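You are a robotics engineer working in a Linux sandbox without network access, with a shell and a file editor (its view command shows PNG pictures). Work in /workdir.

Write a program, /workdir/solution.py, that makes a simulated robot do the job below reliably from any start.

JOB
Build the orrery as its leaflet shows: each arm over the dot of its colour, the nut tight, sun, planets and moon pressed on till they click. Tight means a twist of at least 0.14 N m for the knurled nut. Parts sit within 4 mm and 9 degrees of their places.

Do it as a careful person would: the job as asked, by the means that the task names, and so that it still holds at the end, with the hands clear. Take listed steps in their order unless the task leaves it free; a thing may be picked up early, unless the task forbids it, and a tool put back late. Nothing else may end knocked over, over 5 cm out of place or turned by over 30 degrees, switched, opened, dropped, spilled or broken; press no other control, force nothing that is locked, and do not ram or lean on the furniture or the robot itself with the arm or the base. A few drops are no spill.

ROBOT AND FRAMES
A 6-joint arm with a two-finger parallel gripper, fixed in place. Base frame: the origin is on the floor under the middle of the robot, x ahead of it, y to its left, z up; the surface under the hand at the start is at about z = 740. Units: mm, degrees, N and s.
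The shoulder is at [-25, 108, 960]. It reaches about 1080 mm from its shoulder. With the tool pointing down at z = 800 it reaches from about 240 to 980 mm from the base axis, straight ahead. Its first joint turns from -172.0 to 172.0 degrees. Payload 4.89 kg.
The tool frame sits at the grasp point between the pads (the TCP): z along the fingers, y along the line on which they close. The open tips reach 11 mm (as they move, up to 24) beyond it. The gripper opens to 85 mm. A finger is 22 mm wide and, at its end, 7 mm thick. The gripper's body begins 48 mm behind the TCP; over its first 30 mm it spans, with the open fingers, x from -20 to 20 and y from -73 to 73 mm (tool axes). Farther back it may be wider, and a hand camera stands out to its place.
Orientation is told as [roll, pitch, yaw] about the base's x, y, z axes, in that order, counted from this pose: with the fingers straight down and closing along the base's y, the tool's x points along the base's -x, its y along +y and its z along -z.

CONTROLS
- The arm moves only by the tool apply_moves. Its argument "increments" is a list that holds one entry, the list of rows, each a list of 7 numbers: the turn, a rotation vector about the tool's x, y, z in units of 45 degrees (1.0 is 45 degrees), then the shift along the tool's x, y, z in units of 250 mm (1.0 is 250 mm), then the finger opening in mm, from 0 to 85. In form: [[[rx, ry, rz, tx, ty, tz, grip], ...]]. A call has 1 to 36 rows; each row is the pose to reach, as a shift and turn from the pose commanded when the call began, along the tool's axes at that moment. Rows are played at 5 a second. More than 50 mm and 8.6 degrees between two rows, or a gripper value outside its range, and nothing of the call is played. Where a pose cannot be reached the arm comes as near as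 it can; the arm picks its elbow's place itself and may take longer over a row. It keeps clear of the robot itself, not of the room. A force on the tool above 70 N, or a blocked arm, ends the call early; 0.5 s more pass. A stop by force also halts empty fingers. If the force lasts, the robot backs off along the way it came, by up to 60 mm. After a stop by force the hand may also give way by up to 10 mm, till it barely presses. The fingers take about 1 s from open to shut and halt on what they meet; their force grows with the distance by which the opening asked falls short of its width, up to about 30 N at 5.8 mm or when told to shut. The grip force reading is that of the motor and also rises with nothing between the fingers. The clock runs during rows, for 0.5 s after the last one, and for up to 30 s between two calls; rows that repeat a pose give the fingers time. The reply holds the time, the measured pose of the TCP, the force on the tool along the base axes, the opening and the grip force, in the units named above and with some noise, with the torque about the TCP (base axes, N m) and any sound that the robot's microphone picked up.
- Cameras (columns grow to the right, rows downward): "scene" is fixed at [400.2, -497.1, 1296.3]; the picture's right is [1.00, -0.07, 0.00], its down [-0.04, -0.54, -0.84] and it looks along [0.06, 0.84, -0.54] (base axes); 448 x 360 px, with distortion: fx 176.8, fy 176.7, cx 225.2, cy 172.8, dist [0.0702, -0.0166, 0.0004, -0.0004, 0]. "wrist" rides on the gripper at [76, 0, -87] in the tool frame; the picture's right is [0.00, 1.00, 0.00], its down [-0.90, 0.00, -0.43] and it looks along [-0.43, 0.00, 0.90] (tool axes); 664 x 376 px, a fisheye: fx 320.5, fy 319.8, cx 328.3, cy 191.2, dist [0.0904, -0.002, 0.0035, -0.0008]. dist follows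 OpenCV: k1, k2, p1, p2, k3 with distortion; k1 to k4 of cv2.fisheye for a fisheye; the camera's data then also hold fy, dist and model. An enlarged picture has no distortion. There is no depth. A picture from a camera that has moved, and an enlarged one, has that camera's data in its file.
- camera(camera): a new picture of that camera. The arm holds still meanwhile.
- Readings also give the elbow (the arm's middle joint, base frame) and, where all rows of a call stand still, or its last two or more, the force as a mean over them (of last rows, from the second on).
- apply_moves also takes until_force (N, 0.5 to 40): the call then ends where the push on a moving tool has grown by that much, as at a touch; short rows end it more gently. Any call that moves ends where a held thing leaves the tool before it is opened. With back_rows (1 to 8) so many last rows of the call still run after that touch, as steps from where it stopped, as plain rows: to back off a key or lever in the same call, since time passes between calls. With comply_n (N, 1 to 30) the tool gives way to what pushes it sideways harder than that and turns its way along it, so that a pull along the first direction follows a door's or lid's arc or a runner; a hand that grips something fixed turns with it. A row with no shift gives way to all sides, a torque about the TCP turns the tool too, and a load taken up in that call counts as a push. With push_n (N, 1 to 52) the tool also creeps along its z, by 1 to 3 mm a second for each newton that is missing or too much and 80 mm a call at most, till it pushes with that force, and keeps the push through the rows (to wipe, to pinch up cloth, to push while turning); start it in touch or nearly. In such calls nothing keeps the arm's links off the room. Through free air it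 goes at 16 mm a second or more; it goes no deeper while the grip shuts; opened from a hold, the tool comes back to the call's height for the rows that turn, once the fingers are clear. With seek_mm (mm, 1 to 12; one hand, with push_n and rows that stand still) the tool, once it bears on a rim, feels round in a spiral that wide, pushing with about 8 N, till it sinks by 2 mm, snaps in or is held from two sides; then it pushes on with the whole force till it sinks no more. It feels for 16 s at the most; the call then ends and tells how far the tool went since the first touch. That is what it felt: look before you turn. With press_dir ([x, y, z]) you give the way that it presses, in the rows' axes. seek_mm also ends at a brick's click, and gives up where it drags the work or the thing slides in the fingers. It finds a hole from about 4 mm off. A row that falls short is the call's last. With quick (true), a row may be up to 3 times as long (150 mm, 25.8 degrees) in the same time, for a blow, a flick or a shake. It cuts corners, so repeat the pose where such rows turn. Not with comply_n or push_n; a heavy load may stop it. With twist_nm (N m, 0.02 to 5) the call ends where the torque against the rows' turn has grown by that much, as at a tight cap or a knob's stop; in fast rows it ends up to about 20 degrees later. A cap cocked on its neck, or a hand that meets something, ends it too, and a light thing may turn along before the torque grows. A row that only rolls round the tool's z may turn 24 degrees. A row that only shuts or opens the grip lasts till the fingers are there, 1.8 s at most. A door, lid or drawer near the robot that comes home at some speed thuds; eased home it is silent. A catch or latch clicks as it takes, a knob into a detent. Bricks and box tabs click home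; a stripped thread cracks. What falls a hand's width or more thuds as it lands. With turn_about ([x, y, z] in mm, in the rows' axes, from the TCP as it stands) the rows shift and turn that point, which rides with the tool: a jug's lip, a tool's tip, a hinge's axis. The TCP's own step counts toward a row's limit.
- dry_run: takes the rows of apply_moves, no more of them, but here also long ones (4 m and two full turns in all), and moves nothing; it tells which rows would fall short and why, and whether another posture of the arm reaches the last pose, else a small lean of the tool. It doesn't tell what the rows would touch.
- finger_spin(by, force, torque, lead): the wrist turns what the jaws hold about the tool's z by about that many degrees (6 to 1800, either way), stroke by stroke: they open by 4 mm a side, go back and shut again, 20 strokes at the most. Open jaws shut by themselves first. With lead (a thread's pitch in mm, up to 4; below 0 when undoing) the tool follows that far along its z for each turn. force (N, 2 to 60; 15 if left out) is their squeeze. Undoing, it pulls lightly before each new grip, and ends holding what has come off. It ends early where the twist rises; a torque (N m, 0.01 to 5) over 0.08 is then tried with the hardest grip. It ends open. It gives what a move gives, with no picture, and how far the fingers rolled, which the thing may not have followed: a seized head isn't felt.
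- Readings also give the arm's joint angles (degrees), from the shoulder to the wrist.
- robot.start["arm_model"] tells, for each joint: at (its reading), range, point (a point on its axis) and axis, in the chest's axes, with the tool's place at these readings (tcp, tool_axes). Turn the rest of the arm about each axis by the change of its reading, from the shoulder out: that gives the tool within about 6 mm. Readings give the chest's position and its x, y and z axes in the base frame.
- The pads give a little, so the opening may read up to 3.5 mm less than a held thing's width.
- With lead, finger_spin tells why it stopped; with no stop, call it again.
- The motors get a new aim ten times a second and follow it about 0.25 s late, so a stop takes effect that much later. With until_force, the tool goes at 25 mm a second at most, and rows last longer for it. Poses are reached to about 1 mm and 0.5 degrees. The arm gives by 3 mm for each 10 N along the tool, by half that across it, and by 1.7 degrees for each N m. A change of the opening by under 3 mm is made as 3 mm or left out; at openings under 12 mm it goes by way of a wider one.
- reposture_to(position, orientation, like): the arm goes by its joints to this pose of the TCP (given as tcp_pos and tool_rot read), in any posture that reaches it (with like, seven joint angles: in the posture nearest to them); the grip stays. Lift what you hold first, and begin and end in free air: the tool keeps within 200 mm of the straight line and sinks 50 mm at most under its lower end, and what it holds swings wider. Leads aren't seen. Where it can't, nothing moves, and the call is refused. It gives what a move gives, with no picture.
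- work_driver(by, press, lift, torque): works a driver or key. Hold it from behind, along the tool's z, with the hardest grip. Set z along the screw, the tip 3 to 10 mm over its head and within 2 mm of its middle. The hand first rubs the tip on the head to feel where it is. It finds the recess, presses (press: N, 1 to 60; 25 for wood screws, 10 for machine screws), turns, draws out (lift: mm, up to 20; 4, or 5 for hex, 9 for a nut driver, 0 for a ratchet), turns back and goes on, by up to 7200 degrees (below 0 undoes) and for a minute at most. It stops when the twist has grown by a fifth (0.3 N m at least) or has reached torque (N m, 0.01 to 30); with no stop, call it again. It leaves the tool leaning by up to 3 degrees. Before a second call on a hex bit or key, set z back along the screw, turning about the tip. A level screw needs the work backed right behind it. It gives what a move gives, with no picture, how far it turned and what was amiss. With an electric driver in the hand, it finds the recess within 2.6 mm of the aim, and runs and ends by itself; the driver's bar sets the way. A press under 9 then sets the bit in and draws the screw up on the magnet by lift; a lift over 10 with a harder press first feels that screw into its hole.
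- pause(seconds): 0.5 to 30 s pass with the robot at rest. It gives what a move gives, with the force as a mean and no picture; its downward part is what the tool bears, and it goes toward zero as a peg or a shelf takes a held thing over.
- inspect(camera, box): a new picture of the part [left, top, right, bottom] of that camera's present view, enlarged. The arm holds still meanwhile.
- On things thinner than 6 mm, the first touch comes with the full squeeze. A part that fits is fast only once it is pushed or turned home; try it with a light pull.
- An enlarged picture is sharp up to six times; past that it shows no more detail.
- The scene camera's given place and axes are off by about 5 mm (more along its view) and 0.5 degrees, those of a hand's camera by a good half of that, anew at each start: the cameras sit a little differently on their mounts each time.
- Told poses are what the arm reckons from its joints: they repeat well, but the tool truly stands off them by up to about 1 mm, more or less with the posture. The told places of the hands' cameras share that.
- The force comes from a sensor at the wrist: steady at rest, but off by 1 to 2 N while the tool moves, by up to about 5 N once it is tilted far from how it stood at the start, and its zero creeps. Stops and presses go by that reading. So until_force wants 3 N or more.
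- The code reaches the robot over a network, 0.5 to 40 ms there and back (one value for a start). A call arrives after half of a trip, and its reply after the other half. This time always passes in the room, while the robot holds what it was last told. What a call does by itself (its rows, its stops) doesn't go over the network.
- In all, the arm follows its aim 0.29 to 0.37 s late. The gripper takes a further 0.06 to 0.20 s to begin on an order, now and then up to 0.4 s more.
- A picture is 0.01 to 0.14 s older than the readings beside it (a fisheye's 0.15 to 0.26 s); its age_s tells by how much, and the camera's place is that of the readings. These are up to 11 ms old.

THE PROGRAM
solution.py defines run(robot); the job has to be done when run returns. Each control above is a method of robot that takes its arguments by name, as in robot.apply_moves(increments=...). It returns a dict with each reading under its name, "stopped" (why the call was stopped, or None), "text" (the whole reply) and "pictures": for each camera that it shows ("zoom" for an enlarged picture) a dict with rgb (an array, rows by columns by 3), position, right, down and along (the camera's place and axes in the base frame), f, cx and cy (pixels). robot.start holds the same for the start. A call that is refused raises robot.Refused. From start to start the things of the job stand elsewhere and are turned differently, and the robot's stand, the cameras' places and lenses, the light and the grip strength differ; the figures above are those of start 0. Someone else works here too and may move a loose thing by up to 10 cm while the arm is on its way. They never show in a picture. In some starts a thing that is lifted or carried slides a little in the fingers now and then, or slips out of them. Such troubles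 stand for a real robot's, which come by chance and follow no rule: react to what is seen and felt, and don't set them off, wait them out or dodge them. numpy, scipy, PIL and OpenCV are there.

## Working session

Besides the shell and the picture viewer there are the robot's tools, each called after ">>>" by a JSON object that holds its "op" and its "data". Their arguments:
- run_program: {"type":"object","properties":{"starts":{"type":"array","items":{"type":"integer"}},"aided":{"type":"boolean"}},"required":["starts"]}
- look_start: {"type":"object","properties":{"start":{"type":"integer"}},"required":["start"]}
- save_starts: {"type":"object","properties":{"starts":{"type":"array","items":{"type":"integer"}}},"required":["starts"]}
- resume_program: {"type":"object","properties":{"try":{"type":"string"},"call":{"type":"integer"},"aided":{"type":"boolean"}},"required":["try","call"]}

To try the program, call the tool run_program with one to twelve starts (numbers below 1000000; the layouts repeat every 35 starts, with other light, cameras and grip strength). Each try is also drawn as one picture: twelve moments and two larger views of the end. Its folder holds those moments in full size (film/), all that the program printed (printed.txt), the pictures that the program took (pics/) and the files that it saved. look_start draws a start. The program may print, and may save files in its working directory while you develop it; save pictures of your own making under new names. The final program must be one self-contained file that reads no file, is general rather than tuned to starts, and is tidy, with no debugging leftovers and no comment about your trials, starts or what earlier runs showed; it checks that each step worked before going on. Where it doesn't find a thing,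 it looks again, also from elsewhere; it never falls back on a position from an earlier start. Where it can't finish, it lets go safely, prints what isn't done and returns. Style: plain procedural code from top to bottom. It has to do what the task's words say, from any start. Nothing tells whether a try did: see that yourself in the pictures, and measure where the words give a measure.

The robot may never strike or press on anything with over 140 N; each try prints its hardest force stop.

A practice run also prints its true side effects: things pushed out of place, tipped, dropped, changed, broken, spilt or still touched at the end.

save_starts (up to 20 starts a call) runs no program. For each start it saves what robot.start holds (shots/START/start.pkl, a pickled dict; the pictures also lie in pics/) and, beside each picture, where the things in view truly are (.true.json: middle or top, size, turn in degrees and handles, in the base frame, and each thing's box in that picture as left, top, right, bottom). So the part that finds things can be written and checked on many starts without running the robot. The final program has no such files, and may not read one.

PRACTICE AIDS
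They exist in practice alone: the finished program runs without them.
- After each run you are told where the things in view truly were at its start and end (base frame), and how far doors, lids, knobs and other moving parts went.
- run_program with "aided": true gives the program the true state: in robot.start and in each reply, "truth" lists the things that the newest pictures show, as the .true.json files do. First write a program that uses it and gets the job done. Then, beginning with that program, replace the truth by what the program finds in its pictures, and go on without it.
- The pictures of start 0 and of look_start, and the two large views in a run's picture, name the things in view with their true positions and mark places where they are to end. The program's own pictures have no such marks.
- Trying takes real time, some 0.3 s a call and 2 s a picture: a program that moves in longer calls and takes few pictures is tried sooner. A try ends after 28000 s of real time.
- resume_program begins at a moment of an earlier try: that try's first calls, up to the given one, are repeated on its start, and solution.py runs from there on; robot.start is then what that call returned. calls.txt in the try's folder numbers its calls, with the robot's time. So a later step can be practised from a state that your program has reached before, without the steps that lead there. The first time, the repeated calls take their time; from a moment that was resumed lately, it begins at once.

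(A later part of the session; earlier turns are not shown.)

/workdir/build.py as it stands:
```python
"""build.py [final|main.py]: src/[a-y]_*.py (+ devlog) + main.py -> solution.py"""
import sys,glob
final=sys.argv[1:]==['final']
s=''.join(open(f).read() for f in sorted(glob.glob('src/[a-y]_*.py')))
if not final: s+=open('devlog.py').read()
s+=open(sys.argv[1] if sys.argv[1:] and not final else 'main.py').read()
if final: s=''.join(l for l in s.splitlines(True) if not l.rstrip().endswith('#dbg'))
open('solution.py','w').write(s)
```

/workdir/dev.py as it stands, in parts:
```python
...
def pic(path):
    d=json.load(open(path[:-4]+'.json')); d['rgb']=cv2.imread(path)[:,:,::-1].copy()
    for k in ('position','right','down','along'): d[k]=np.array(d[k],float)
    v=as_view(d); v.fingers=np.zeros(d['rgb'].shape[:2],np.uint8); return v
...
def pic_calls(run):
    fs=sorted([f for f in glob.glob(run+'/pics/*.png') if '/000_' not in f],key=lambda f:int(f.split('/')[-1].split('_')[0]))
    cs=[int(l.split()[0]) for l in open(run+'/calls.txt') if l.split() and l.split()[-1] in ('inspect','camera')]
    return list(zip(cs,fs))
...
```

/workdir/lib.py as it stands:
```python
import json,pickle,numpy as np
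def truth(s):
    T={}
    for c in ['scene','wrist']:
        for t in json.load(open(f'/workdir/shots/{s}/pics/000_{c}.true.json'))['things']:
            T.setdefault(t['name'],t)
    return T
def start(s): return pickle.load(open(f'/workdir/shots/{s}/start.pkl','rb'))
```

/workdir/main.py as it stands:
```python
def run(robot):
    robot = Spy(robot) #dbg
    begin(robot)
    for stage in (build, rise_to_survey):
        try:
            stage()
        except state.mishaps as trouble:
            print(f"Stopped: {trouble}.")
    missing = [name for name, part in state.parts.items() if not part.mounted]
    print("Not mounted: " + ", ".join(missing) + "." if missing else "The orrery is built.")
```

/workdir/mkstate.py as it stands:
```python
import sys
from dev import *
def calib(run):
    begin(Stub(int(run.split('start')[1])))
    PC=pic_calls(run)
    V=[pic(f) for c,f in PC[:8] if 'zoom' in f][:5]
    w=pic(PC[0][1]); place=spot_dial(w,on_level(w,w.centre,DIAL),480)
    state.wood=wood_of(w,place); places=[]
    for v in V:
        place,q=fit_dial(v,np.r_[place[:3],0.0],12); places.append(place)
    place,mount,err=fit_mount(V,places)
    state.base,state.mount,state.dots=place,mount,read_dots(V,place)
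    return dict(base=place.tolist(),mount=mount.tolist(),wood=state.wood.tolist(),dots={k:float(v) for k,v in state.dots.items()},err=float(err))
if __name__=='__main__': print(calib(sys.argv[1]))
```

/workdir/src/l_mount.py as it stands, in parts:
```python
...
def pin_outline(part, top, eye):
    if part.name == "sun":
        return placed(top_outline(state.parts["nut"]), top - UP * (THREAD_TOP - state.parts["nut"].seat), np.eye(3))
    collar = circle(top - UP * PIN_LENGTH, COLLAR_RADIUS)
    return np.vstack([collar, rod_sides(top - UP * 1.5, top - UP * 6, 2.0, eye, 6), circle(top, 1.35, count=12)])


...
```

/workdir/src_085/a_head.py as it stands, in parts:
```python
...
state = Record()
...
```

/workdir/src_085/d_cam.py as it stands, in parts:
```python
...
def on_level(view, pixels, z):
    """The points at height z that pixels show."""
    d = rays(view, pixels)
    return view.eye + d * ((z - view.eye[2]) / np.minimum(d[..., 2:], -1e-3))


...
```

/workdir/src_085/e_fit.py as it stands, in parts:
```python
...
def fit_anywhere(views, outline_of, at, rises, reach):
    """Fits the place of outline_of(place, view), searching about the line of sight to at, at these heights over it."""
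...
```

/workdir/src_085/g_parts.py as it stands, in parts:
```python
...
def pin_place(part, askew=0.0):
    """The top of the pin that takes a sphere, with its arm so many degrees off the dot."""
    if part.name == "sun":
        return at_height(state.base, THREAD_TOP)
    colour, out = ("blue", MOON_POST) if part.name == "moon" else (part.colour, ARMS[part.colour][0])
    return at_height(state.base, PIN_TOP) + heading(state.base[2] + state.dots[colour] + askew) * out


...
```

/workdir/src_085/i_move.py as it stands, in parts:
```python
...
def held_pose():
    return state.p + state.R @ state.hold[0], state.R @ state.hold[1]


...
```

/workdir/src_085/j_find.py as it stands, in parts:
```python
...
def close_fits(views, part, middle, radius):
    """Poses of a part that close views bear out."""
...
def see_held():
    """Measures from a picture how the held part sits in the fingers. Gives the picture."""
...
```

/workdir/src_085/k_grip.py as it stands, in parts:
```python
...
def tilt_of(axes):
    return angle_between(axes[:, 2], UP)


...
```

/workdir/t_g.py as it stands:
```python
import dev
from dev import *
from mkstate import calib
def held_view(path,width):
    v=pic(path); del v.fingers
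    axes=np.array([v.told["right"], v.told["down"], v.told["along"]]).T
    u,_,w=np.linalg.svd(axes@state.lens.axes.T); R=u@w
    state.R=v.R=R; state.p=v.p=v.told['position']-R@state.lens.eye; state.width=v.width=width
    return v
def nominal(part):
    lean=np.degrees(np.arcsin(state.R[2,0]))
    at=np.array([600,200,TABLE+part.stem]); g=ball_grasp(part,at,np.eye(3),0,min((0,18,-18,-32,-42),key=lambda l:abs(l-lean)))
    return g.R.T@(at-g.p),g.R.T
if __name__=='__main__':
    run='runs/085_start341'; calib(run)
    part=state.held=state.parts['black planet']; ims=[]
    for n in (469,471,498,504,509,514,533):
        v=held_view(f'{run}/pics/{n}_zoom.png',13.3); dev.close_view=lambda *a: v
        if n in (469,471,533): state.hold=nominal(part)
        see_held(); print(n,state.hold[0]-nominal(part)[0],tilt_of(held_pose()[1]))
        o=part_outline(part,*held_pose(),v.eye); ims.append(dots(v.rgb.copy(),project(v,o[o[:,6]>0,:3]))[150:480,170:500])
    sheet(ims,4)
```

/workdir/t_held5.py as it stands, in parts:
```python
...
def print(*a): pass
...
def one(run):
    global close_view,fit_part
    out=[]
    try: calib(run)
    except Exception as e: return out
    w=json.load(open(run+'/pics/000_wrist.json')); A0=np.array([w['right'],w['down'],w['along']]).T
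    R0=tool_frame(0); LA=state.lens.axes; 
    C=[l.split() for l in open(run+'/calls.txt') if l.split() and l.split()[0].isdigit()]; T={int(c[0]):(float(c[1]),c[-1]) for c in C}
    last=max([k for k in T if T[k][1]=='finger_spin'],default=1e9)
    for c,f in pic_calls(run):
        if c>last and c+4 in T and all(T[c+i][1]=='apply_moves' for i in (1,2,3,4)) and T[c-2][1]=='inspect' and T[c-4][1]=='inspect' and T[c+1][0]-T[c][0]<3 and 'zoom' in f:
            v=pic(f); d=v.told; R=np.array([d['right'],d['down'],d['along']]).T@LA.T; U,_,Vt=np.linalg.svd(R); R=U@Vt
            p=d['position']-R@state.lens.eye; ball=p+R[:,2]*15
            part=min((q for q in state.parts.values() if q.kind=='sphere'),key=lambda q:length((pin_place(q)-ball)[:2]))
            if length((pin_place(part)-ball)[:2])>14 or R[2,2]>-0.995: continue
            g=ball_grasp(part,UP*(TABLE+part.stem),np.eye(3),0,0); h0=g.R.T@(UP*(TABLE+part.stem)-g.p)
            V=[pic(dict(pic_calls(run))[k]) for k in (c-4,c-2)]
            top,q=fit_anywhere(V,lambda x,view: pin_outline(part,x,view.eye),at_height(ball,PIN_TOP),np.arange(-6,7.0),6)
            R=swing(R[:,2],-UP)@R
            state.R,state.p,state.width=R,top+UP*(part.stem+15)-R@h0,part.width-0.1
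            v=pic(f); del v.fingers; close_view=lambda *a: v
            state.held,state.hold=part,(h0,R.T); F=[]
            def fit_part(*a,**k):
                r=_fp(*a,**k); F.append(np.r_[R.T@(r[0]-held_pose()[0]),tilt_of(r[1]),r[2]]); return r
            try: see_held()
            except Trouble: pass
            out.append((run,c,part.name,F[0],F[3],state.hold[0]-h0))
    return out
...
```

View /tmp/m.png

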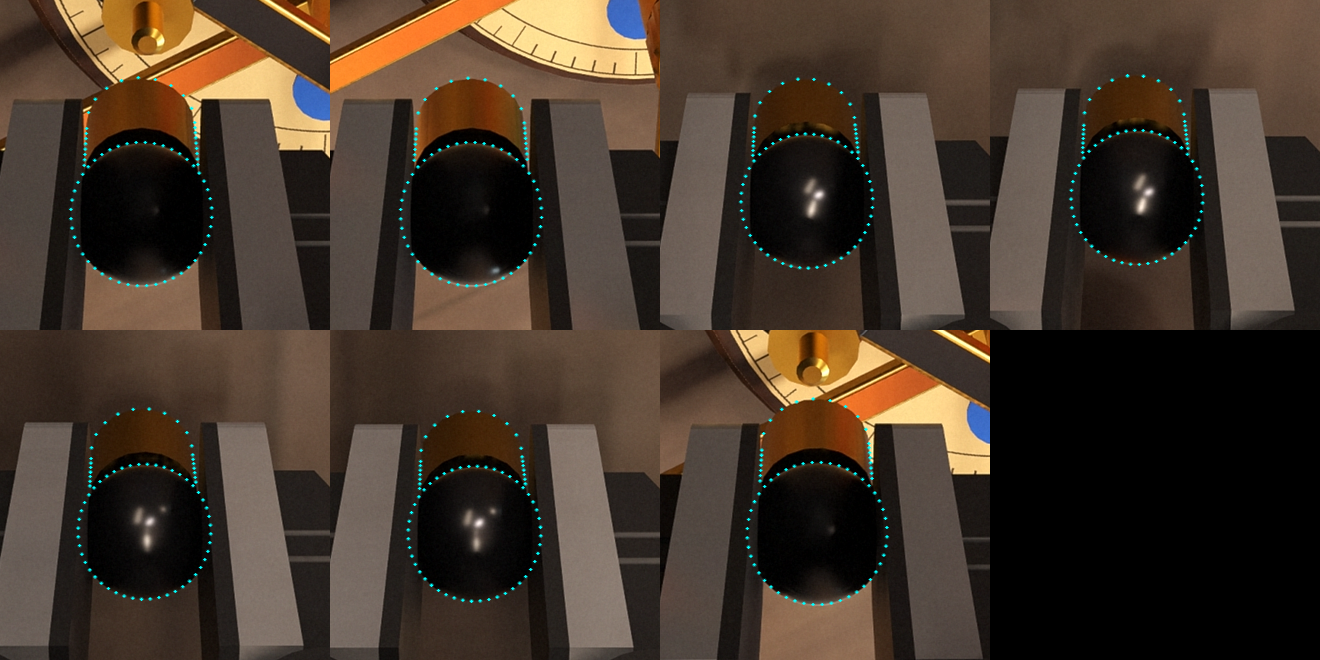

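```bash
cd /workdir && sed -n 212,250p src/j_find.py; grep -n "def fit_part" -A28 src/*.py | cut -d- -f3-; grep -n "def sphere_outline" -A32 src/*.py | cut -d- -f3-; cat > t_h.py <<'E'
import dev,builtins
from dev import *
from t_g import *
run='runs/085_start341'; calib(run)
part=state.held=state.parts['black planet']
for n in (469,471):
  for dx,dz in ((0.3,0),(0.6,0),(-0.3,0),(-0.6,0),(0,0.6),(0,-0.6),(0,1.2),(0.4,0.6),(0,2)):
    v=held_view(f'{run}/pics/{n}_zoom.png',13.3); dev.close_view=lambda *a: v
    h=nominal(part); state.hold=h[0]+[dx,0,dz],h[1]
    see_held(); print('==',n,dx,dz,state.hold[0]-h[0],tilt_of(held_pose()[1]))
E
python3 t_h.py | paste - - - | cut -c1-170
```

```text
    """Measures from a picture how the held part sits in the fingers. Gives the picture."""
    part = state.held
    at, axes = held_pose()
    view = close_view(at + axes[:, 2] * (part.height if part.kind != "sphere" else -3), 33)

    def in_sight(*pose):
        outline = part_outline(part, *pose, view.eye)
        return usable(view, outline, project(view, outline[:, :3])).sum() + 1

    def score(pose):
        return edge_score(view, part_outline(part, *pose, view.eye), 5.0) * min(in_sight(*pose) / expected, 1)

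    def merit(place, frame, quality):
        return (quality * min(in_sight(place, frame) / expected, 1) - 0.03 * max(length(place - at) - 2, 0)
                - 0.007 * max(angle_between(frame[:, 2], axes[:, 2]) - 3, 0))

    aside, expected = unit(np.cross(at - view.eye, state.R[:, 1])), in_sight(at, axes)
    slid = [(at + aside * shift, axes) for shift in np.arange(-10, 10.1, 1.0)]
    turned = [(place, turn(hinge, angle) @ axes) for place, _ in slid
              for hinge in state.R.T[:2] for angle in (-30, -20, -10, 10, 20, 30)]
    fits = [fit_part([view], part, *start, [2, 0.5, 2, 3, 5, 4], frame=state.R)
            for start in ((at, axes), max(slid, key=score), max(turned, key=score))]
    fits.append(fit_part([view], part, at, axes, [1, 0.3, 0.2, 0.4, 0.4, 0.8], frame=state.R))
    print('held fits', np.array([merit(*fit) for fit in fits]) * 100) #dbg
    at, axes, quality = fits[np.argmax(np.add([merit(*fit) for fit in fits], [0.04, 0.01, 0, 0]))]
    note('held', [view], lambda v: part_outline(part, at, axes, v.eye), quality, state.R.T @ (at - held_pose()[0]), Rotation.from_matrix(state.R.T @ axes @ state.hold[1].T).as_rotvec(degrees=True)) #dbg
    if quality < (0.33 if part.kind == "sphere" else 0.45):
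        raise Trouble(f"the {part.name} does not sit in the fingers as it should")
    shift, sight = at - held_pose()[0], unit(at - view.eye)
    if part.kind == "sphere" and abs(shift @ aside) < 0.8:
        # It has not slid, so the grasp tells its distance from the camera better than its size in the picture does.
        at = at - sight * (shift @ sight)
    print('slid', shift @ aside, shift @ sight) #dbg
    state.hold = state.R.T @ (at - state.p), state.R.T @ axes
    return view


src/g_parts.py:116:def fit_part(views, part, at, axes, doubt, reaches=(1.5, 0.9, 0.5, 0.35), frame=np.eye(3), outline=part_outline):
    """Fits a part's pose to pictures. doubt is for three shifts and three turns in the given frame."""
    def pose(x):
        return at + frame @ x[:3], Rotation.from_rotvec(frame @ x[3:], degrees=True).as_matrix() @ axes

    x, quality = fit_outline(views, lambda x, view: outline(part, *pose(x), view.eye), np.zeros(6), reaches,
                             np.array(doubt))
    return *pose(x), quality


def sleeve_foot(part, at, tilt):
    """The height of the lowest point of a sphere's sleeve."""
    return at[2] - part.stem * np.cos(np.radians(tilt)) - part.sleeve * np.sin(np.radians(tilt))


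def fit_sphere(views, part, at):
    """The pose of a sphere whose ball is near at, and how well the views bear it out."""
    def evidence(at, axes):
        foot = sleeve_foot(part, at, angle_between(axes[:, :, 2], UP)) - TABLE
        total = 10 * np.minimum(foot + 1.5, 0) - 1.5 * np.clip(foot, 0, 4)
        for view in views:
            outlines = np.array([sphere_outline(part, at, one[:, 2], view.eye)[48:] for one in axes])
            total += (edge_score(view, outlines, view.focal[0] / 600) - 0.25) * outlines[..., 6].sum(-1)
            sleeves = at - axes[:, None, :, 2] * (part.radius + np.array([3.0, 5.0, 7.0]))[:, None]
            brass = likeness(sample(tints(view), project(view, sleeves)), "brass").mean(1)
            total += (brass - 0.5) * outlines[:, 28:44, 6].sum(-1) / 2
        return total

    def rim(x, view):
src/g_parts.py:90:def sphere_outline(part, at, axis, eye):
    """The ball's rim (48 points), then the edges of the sleeve and of the planet's ring, as seen from eye."""
    end = at - axis * part.stem
    mouth = np.vstack([circle(end, part.sleeve, axis, 20), circle(end, part.sleeve - 4, axis, 8)])
    if (eye - end) @ axis > 0:
        mouth[:, 6] = (mouth[:, :3] - end) @ (eye - end) > 0
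        mouth[20:, 6] = 0
    outline = np.vstack([ball_rim(at, part.radius, eye), mouth,
                         rod_sides(end + axis * 0.7, end + axis * 8, part.sleeve, eye)])
    if part.brim:
        face = axis * np.sign((eye - at) @ axis) * 0.8
        crossing = eye + (outline[:, :3] - eye) * (((at - eye) @ axis) / ((outline[:, :3] - eye) @ axis))[:, None]
        outline[((outline[:, :3] - at) @ face < 0) & (length(crossing - at) < part.brim + 0.5), 6] = 0
        outline = np.vstack([outline, circle(at + face, part.brim, axis, 48)])
    sight = outline[48:, :3] - eye
    behind = (length(np.cross(unit(sight), at - eye)) < part.radius + 0.4) & (length(sight) > length(at - eye))
    outline[48:][behind, 6] = 0
    return outline


def part_outline(part, at, axes, eye):
    if part.kind == "sphere":
        return sphere_outline(part, at, axes[:, 2], eye)
    return placed(top_outline(part), at, axes)


def fit_part(views, part, at, axes, doubt, reaches=(1.5, 0.9, 0.5, 0.35), frame=np.eye(3), outline=part_outline):
    """Fits a part's pose to pictures. doubt is for three shifts and three turns in the given frame."""
    def pose(x):
        return at + frame @ x[:3], Rotation.from_rotvec(frame @ x[3:], degrees=True).as_matrix() @ axes

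    x, quality = fit_outline(views, lambda x, view: outline(part, *pose(x), view.eye), np.zeros(6), reaches,
                             np.array(doubt))
held fits [42.33 90.49 29.33 92.38]	slid 0.8875475097575943 0.7510945927767282	== 469 0.3 0 [-0.85 -0.15  0.09] 0.520816237857966
held fits [45.79 88.46 82.92 90.49]	slid 1.1187666054859227 0.8987996298197201	== 469 0.6 0 [-0.83 -0.17  0.08] 0.45573419672995624
held fits [80.56 80.56 81.44 92.45]	slid 0.397154274460974 0.4328088465721891	== 469 -0.3 0 [-0.62 -0.16 -0.23] 0.5445230430675432
held fits [88.56 88.56 79.96 88.56]	slid 0.1286786849381507 1.060860310628684	== 469 -0.6 0 [-0.7  -0.12 -0.08] 0.8509961163028064
held fits [40.81 90.49 79.66 94.19]	slid 0.9766601591474792 0.7369693996744681	== 469 0 0.6 [-1.22 -0.19  0.63] 0.4669905004339561
held fits [80.13 80.13 78.71 88.53]	slid 0.29740785090217703 0.3829692922806797	== 469 0 -0.6 [-0.24 -0.14 -0.77] 0.4376221255711618
held fits [30.38 73.53 82.83 49.06]	slid 1.3255434823462275 0.07095166081175754	== 469 0 1.2 [-1.11 -0.12  0.48] 11.441189098342198
held fits [36.28 80.03 78.43 51.92]	slid 1.3033161120773147 0.9376237006355531	== 469 0.4 0.6 [-1.2  -0.11  0.6 ] 4.393804970120472
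held fits [32.51 92.38 82.59 56.6 ]	slid 1.7844268116280053 -0.13243772507429286	== 469 0 2 [-1.37 -0.11  0.85] 0.7882521986655506
held fits [44.74 88.56 27.1  88.56]	slid 0.8683324426047324 1.529122816000805	== 471 0.3 0 [-1.29 -0.13  0.74] 0.9079575838498777
held fits [46.77 90.42 55.56 88.56]	slid 1.1143667857863797 1.6922178182354874	== 471 0.6 0 [-1.28 -0.13  0.73] 0.9252721201506507
held fits [88.56 88.56 56.31 88.56]	slid 0.3742939237077186 1.2076279746826966	== 471 -0.3 0 [-0.6  -0.12 -0.22] 0.9211087492878681
held fits [90.34 90.34 55.41 88.56]	slid 0.12926698360523833 1.0538935338516597	== 471 -0.6 0 [-0.7  -0.12 -0.08] 0.9060687488925869
held fits [44.96 90.34 58.83 90.45]	slid 0.9715042097877846 0.9353994560042309	== 471 0 0.6 [-1.33 -0.13  0.79] 0.8870912149288592
held fits [90.27 90.27 53.55 84.62]	slid 0.26662803222264636 1.8137059065012515	== 471 0 -0.6 [-0.21 -0.12 -0.75] 0.9334279178934509
held fits [40.51 90.34 55.43 90.26]	slid 1.3174456631350246 0.5703133395176273	== 471 0 1.2 [-1.4  -0.13  0.89] 0.8656626070491845
held fits [45.52 92.3  55.37 51.98]	slid 1.2983746989122422 1.1660022883243497	== 471 0.4 0.6 [-1.33 -0.13  0.79] 0.9024651109258599
held fits [36.9  90.34 81.82 55.79]	slid 1.7809055962829121 -0.05885904932903113	== 471 0 2 [-1.41 -0.13  0.91] 0.8580089251343186
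```

```bash
cd /workdir && cat > t_h.py <<'E'
import dev,builtins
from dev import *
from t_g import *
run='runs/085_start341'; calib(run)
part=state.parts['black planet']
PC={int(f.split('/')[-1][:3]):c for c,f in pic_calls(run)}
print({k:v for k,v in PC.items() if 450<k<535})
L=[l.split() for l in open(run+'/calls.txt')]; T={int(l[0]):(float(l[1]),l[3]) for l in L if l[0].isdigit()}
print(' '.join('%d:%s'%(c,'%.1f'%(T[c][0]-T[c-1][0]) if T[c][1]=='apply_moves' else 'PIC') for c in range(PC[457],PC[519]+1)))
for a,b in ((457,459),(519,521)):
    views=[pic(f'{run}/pics/{n}_zoom.png') for n in (a,b)]
    mid=on_level(views[0],np.array([332,332.]),756)
    for at,axes in close_fits(views,part,mid,50): print(at,tilt_of(axes),axes[:,2]); break
views=[pic(f'{run}/pics/{n}_zoom.png') for n in (465,467)]
for askew in (0,-4.5,4.5):
    f=fit_anywhere(views, lambda x, view: pin_outline(part, x, view.eye), pin_place(part, askew), np.arange(-6, 7.0), 8)
    print(askew,f,pin_place(part))
for n in (469,471,498,504,509,514,533):
    v=held_view(f'{run}/pics/{n}_zoom.png',13.3); print(n,state.p,state.R[:,2],nominal(part)[0])
E
python3 t_h.py
```

```text
{453: 401, 455: 403, 457: 405, 459: 407, 465: 413, 467: 415, 469: 417, 471: 419, 498: 445, 504: 450, 509: 455, 514: 460, 519: 465, 521: 467, 528: 473, 530: 475, 533: 478}
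405:PIC 406:3.5 407:PIC 408:10.0 409:6.9 410:1.6 411:1.6 412:4.3 413:PIC 414:3.4 415:PIC 416:2.8 417:PIC 418:2.0 419:PIC 420:2.8 421:1.8 422:1.8 423:1.9 424:1.8 425:5.4 426:2.2 427:1.2 428:1.8 429:5.4 430:2.2 431:1.3 432:1.8 433:5.4 434:2.2 435:1.2 436:1.8 437:5.5 438:2.2 439:1.2 440:1.8 441:5.4 442:2.2 443:2.7 444:6.4 445:PIC 446:2.1 447:1.6 448:3.3 449:6.4 450:PIC 451:2.1 452:1.7 453:3.3 454:6.2 455:PIC 456:1.9 457:1.9 458:2.7 459:5.0 460:PIC 461:2.0 462:1.8 463:1.4 464:2.8 465:PIC
[615.39  57.94 755.4 ] 0.0002739629127256649 [0. 0. 1.]
[640.27  21.83 755.68] 0.00017460036368602654 [-0.  0.  1.]
0 (array([598.05, 261.99, 881.68]), np.float64(0.9921875)) [601.89 260.65 882.  ]
-4.5 (array([598.05, 261.99, 881.68]), np.float64(0.9921875)) [601.89 260.65 882.  ]
4.5 (array([598.05, 261.99, 881.68]), np.float64(0.9921875)) [601.89 260.65 882.  ]
469 [598.05 261.48 933.68] [ 0.  0. -1.] [ 0.    0.   18.88]
471 [598.35 261.45 973.78] [ 0.  0. -1.] [ 0.    0.   18.88]
498 [621.23  57.26 790.25] [-0.1   0.06 -0.99] [ 0.    0.   18.88]
504 [548.01 152.23 791.01] [-0.11  0.08 -0.99] [ 0.    0.   18.88]
509 [583.7   30.28 790.9 ] [-0.11  0.12 -0.99] [-0.    0.   18.88]
514 [642.67  18.69 790.58] [-0.11  0.12 -0.99] [-0.    0.   18.88]
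533 [600.01 261.68 930.95] [ 0.    0.01 -1.  ] [ 0.    0.   18.88]
```

```bash
cd /workdir && diff -r src src_085; cmp solution.py final_085.py && echo same; wc -l solution.py; cat t_i.py; cat t_g.py
```

```text
diff -r src/j_find.py src_085/j_find.py
232,235c232,234
<     starts = [(at, axes), max(slid, key=score), max(turned, key=score)]
<     fits = [fit_part([view], part, *start, [2, 0.5, 2, 3, 5, 4], frame=state.R) for start in starts]
<     fits += [fit_part([view], part, *start, [1, 0.3, 0.2, 0.4, 0.4, 0.8], frame=state.R)
<              for start in starts[:2 if part.kind == "sphere" else 1]]
---
>     fits = [fit_part([view], part, *start, [2, 0.5, 2, 3, 5, 4], frame=state.R)
>             for start in ((at, axes), max(slid, key=score), max(turned, key=score))]
>     fits.append(fit_part([view], part, at, axes, [1, 0.3, 0.2, 0.4, 0.4, 0.8], frame=state.R))
237c236
<     at, axes, quality = fits[np.argmax([merit(*fit) + favour for fit, favour in zip(fits, (0.04, 0.01, 0, 0, 0))])]
---
>     at, axes, quality = fits[np.argmax(np.add([merit(*fit) for fit in fits], [0.04, 0.01, 0, 0]))]
242,245c241,243
<     if part.kind == "sphere":
<         # A ball's size tells its distance poorly, so it counts only as far as the ball is seen to have slid.
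<         limit = 2 * max(abs(shift @ aside) - 0.8, 0)
<         at = at - sight * (shift @ sight - np.clip(shift @ sight, -limit, limit))
---
>     if part.kind == "sphere" and abs(shift @ aside) < 0.8:
>         # It has not slid, so the grasp tells its distance from the camera better than its size in the picture does.
>         at = at - sight * (shift @ sight)
same
2384 solution.py
import os; os.environ['OMP_NUM_THREADS']=os.environ['OPENBLAS_NUM_THREADS']='1'
import dev,builtins
from dev import *
from t_g import *
from multiprocessing import Pool
cv2.setNumThreads(1)
def job(run):
    calib(run); dev.print=lambda *a: None; out=[]; rng=np.random.default_rng(1)
    for f in sorted(glob.glob(run+'/pics/*_zoom.json')):
        d=json.load(open(f))
        if not 1150<d['f']<1400: continue
        v=held_view(f[:-5]+'.png',13)
        if not (900<state.p[2]<990 and state.R[2,2]<-0.995 and length(state.p[:2]-state.base[:2])<150) or int(f.split('/')[-1].split('_')[0])<300: continue
        S=[p for p in state.parts.values() if p.kind=='sphere']
        part=min(S,key=lambda p:length(pin_place(p)[:2]-state.p[:2]))
        if length(pin_place(part)[:2]-state.p[:2])>13 or part.name=='sun': continue
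        v=held_view(f[:-5]+'.png',part.width-0.6); dev.close_view=lambda *a: v; state.held=part; h=nominal(part); res=[]
        for k in range(10 if part.radius<9 else 3):
            e=rng.normal(size=3)*[0.5,0.1,1.0]; state.hold=h[0]+e,h[1]
            try: see_held(); res.append(np.r_[state.hold[0]-state.hold[1][:,2]*part.stem-(h[0]-h[1][:,2]*part.stem),tilt_of(held_pose()[1])])
            except Trouble: res.append(np.full(4,99.))
        out.append((f,part.name,np.array(res)))
    return out
with Pool(os.cpu_count()) as P: R=sum(P.map(job,sorted(glob.glob('runs/079_*')+glob.glob('runs/085_*'))),[])
pickle.dump(R,open(sys.argv[1],'wb'))
for name in SPHERES:
    A=[r for r in R if r[1]==name]
    if not A: continue
    E=np.vstack([r[2] for r in A])
    print('%-14s'%name,len(A),'x',np.percentile(E[:,0],[0,2,50,98,100]),'z',np.percentile(E[:,2],[0,2,50,98,100]),'tilt>4: %d >10: %d of %d'%((E[:,3]>4).sum(),(E[:,3]>10).sum(),len(E)))
import dev
from dev import *
from mkstate import calib
def held_view(path,width):
    v=pic(path); del v.fingers
    axes=np.array([v.told["right"], v.told["down"], v.told["along"]]).T
    u,_,w=np.linalg.svd(axes@state.lens.axes.T); R=u@w
    state.R=v.R=R; state.p=v.p=v.told['position']-R@state.lens.eye; state.width=v.width=width
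    return v
def nominal(part):
    lean=np.degrees(np.arcsin(state.R[2,0]))
    at=np.array([600,200,TABLE+part.stem]); g=ball_grasp(part,at,np.eye(3),0,min((0,18,-18,-32,-42),key=lambda l:abs(l-lean)))
    return g.R.T@(at-g.p),g.R.T
if __name__=='__main__':
    run='runs/085_start341'; calib(run)
    part=state.held=state.parts['black planet']; ims=[]
    for n in (469,471,498,504,509,514,533):
        v=held_view(f'{run}/pics/{n}_zoom.png',13.3); dev.close_view=lambda *a: v
        if n in (469,471,533): state.hold=nominal(part)
        see_held(); print(n,state.hold[0]-nominal(part)[0],tilt_of(held_pose()[1]))
        o=part_outline(part,*held_pose(),v.eye); ims.append(dots(v.rgb.copy(),project(v,o[o[:,6]>0,:3]))[150:480,170:500])
    sheet(ims,4)
```

```bash
cd /workdir && sed -n 205,262p src/j_find.py; time python3 t_g.py
```

```text
    survey()
    part.at, part.fell = None, True
    if not follow_up(part, likely_places(part)[:6], state.survey, state.base, 580):
        raise Trouble(f"the {part.name} is not to be seen")


def see_held():
    """Measures from a picture how the held part sits in the fingers. Gives the picture."""
    part = state.held
    at, axes = held_pose()
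    view = close_view(at + axes[:, 2] * (part.height if part.kind != "sphere" else -3), 33)

    def in_sight(*pose):
        outline = part_outline(part, *pose, view.eye)
        return usable(view, outline, project(view, outline[:, :3])).sum() + 1

    def score(pose):
        return edge_score(view, part_outline(part, *pose, view.eye), 5.0) * min(in_sight(*pose) / expected, 1)

    def merit(place, frame, quality):
        return (quality * min(in_sight(place, frame) / expected, 1) - 0.03 * max(length(place - at) - 2, 0)
                - 0.007 * max(angle_between(frame[:, 2], axes[:, 2]) - 3, 0))

    aside, expected = unit(np.cross(at - view.eye, state.R[:, 1])), in_sight(at, axes)
    slid = [(at + aside * shift, axes) for shift in np.arange(-10, 10.1, 1.0)]
    turned = [(place, turn(hinge, angle) @ axes) for place, _ in slid
              for hinge in state.R.T[:2] for angle in (-30, -20, -10, 10, 20, 30)]
    starts = [(at, axes), max(slid, key=score), max(turned, key=score)]
    fits = [fit_part([view], part, *start, [2, 0.5, 2, 3, 5, 4], frame=state.R) for start in starts]
    fits += [fit_part([view], part, *start, [1, 0.3, 0.2, 0.4, 0.4, 0.8], frame=state.R)
             for start in starts[:2 if part.kind == "sphere" else 1]]
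    print('held fits', np.array([merit(*fit) for fit in fits]) * 100) #dbg
    at, axes, quality = fits[np.argmax([merit(*fit) + favour for fit, favour in zip(fits, (0.04, 0.01, 0, 0, 0))])]
    note('held', [view], lambda v: part_outline(part, at, axes, v.eye), quality, state.R.T @ (at - held_pose()[0]), Rotation.from_matrix(state.R.T @ axes @ state.hold[1].T).as_rotvec(degrees=True)) #dbg
    if quality < (0.33 if part.kind == "sphere" else 0.45):
        raise Trouble(f"the {part.name} does not sit in the fingers as it should")
    shift, sight = at - held_pose()[0], unit(at - view.eye)
    if part.kind == "sphere":
        # A ball's size tells its distance poorly, so it counts only as far as the ball is seen to have slid.
        limit = 2 * max(abs(shift @ aside) - 0.8, 0)
        at = at - sight * (shift @ sight - np.clip(shift @ sight, -limit, limit))
    print('slid', shift @ aside, shift @ sight) #dbg
    state.hold = state.R.T @ (at - state.p), state.R.T @ axes
    return view


held fits [46.3  46.3  36.18 90.27 90.27]
slid 0.636343470325017 0.5853033153968966
469 [-0.51 -0.17 -0.37] 0.5262332982326412
held fits [47.49 47.49 25.98 92.23 92.23]
slid 0.6488913096531757 0.6098691123425115
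471 [-0.52 -0.2  -0.38] 0.6590691855782361
held fits [93.75 93.75 59.92 72.41 72.41]
slid 0.028611345116892874 1.160872480107365
498 [-0.55 -0.15 -0.4 ] 3.8498909792153255
held fits [91.16 91.16 64.29 93.38 93.38]
slid 0.05216102096584517 0.5575512924327366
504 [-0.59 -0.14 -0.43] 4.3710135001625705
held fits [93.33 93.33 57.3  93.33 93.33]
slid -0.0022397018965725915 0.8656293928587522
509 [-0.59 -0.17 -0.43] 6.323759720270617
held fits [93.33 93.33 52.83 91.11 91.11]
slid 0.01793498336558112 0.7635407098655248
514 [-0.6  -0.17 -0.44] 5.887933383610042
held fits [90.2  90.2  74.69 90.38 90.38]
slid 0.22269896224031452 0.7931660258929057
533 [-0.18 -0.09 -0.13] 0.7400702476232789
real	0m7.629s
user	0m7.650s
sys	0m0.146s
```

```bash
cd /workdir && python3 - <<'E'
s=open('t_i.py').read()
s=s.replace("    calib(run); dev.print=lambda *a: None; out=[]","    try: calib(run)\n    except Exception: return []\n    dev.print=lambda *a: None; out=[]")
open('t_i.py','w').write(s)
E
time timeout 560 python3 t_i.py /tmp/new.pkl 2>&1 | tail -12
```

```text
black planet   17 x [-2.68 -2.65 -0.51  2.4   4.38] z [-1.4  -1.12  0.03  0.87  1.07] tilt>4: 15 >10: 4 of 170
green planet   12 x [-2.3  -2.26  0.02  1.    1.13] z [-1.29 -1.19 -0.    1.58  1.72] tilt>4: 0 >10: 0 of 36
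moon           11 x [-1.85 -1.82 -0.15  1.08  1.72] z [-2.29 -1.78 -0.28  1.53  1.6 ] tilt>4: 1 >10: 0 of 110
blue planet    16 x [-1.75 -1.59  0.33  1.05  1.19] z [-1.89 -1.76 -0.13  1.46  1.51] tilt>4: 6 >10: 0 of 48
red planet     16 x [-1.67 -1.59 -0.32  0.83  2.29] z [-2.8  -2.29 -0.66  0.89  1.23] tilt>4: 53 >10: 2 of 160
orange planet  13 x [-2.01 -2.   -0.03  0.97  1.05] z [-2.4  -1.5  -0.34  0.89  0.96] tilt>4: 0 >10: 0 of 39
purple planet  13 x [-2.55 -1.68 -0.07  1.13  1.32] z [-2.14 -2.13 -0.49  1.38  1.47] tilt>4: 0 >10: 0 of 39
real	4m56.217s
user	8m41.130s
sys	0m1.072s
```

```bash
cd /workdir && python3 build.py final && python3 lint.py && cp solution.py final_086.py && cp -r src src_086 && diff final_085.py final_086.py
```

```text
unused top ['run'] dups []
dial_outline unused ['view'] undefined [] shadows []
attrs never read {'blur'}
2386 lines; >120: 0 >130: 0
   ? 2330 print(f"Setting down: {trouble}.")
   ? 2345 print(f"{part.name.capitalize()}: {trouble}.")
   ? 2384 print(f"Stopped: {trouble}.")
   ? 2386 print("Not mounted: " + ", ".join(missing) + "." if missing else "The orrery is built.")
1626,1629c1626,1630
<     fits = [fit_part([view], part, *start, [2, 0.5, 2, 3, 5, 4], frame=state.R)
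<             for start in ((at, axes), max(slid, key=score), max(turned, key=score))]
<     fits.append(fit_part([view], part, at, axes, [1, 0.3, 0.2, 0.4, 0.4, 0.8], frame=state.R))
<     at, axes, quality = fits[np.argmax(np.add([merit(*fit) for fit in fits], [0.04, 0.01, 0, 0]))]
---
>     starts = [(at, axes), max(slid, key=score), max(turned, key=score)]
>     fits = [fit_part([view], part, *start, [2, 0.5, 2, 3, 5, 4], frame=state.R) for start in starts]
>     fits += [fit_part([view], part, *start, [1, 0.3, 0.2, 0.4, 0.4, 0.8], frame=state.R)
>              for start in starts[:2 if part.kind == "sphere" else 1]]
>     at, axes, quality = fits[np.argmax([merit(*fit) + favour for fit, favour in zip(fits, (0.04, 0.01, 0, 0, 0))])]
1633,1635c1634,1637
<     if part.kind == "sphere" and abs(shift @ aside) < 0.8:
<         # It has not slid, so the grasp tells its distance from the camera better than its size in the picture does.
<         at = at - sight * (shift @ sight)
---
>     if part.kind == "sphere":
>         # A ball's size tells its distance poorly, so it counts only as far as the ball is seen to have slid.
>         limit = 2 * max(abs(shift @ aside) - 0.8, 0)
>         at = at - sight * (shift @ sight - np.clip(shift @ sight, -limit, limit))
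```

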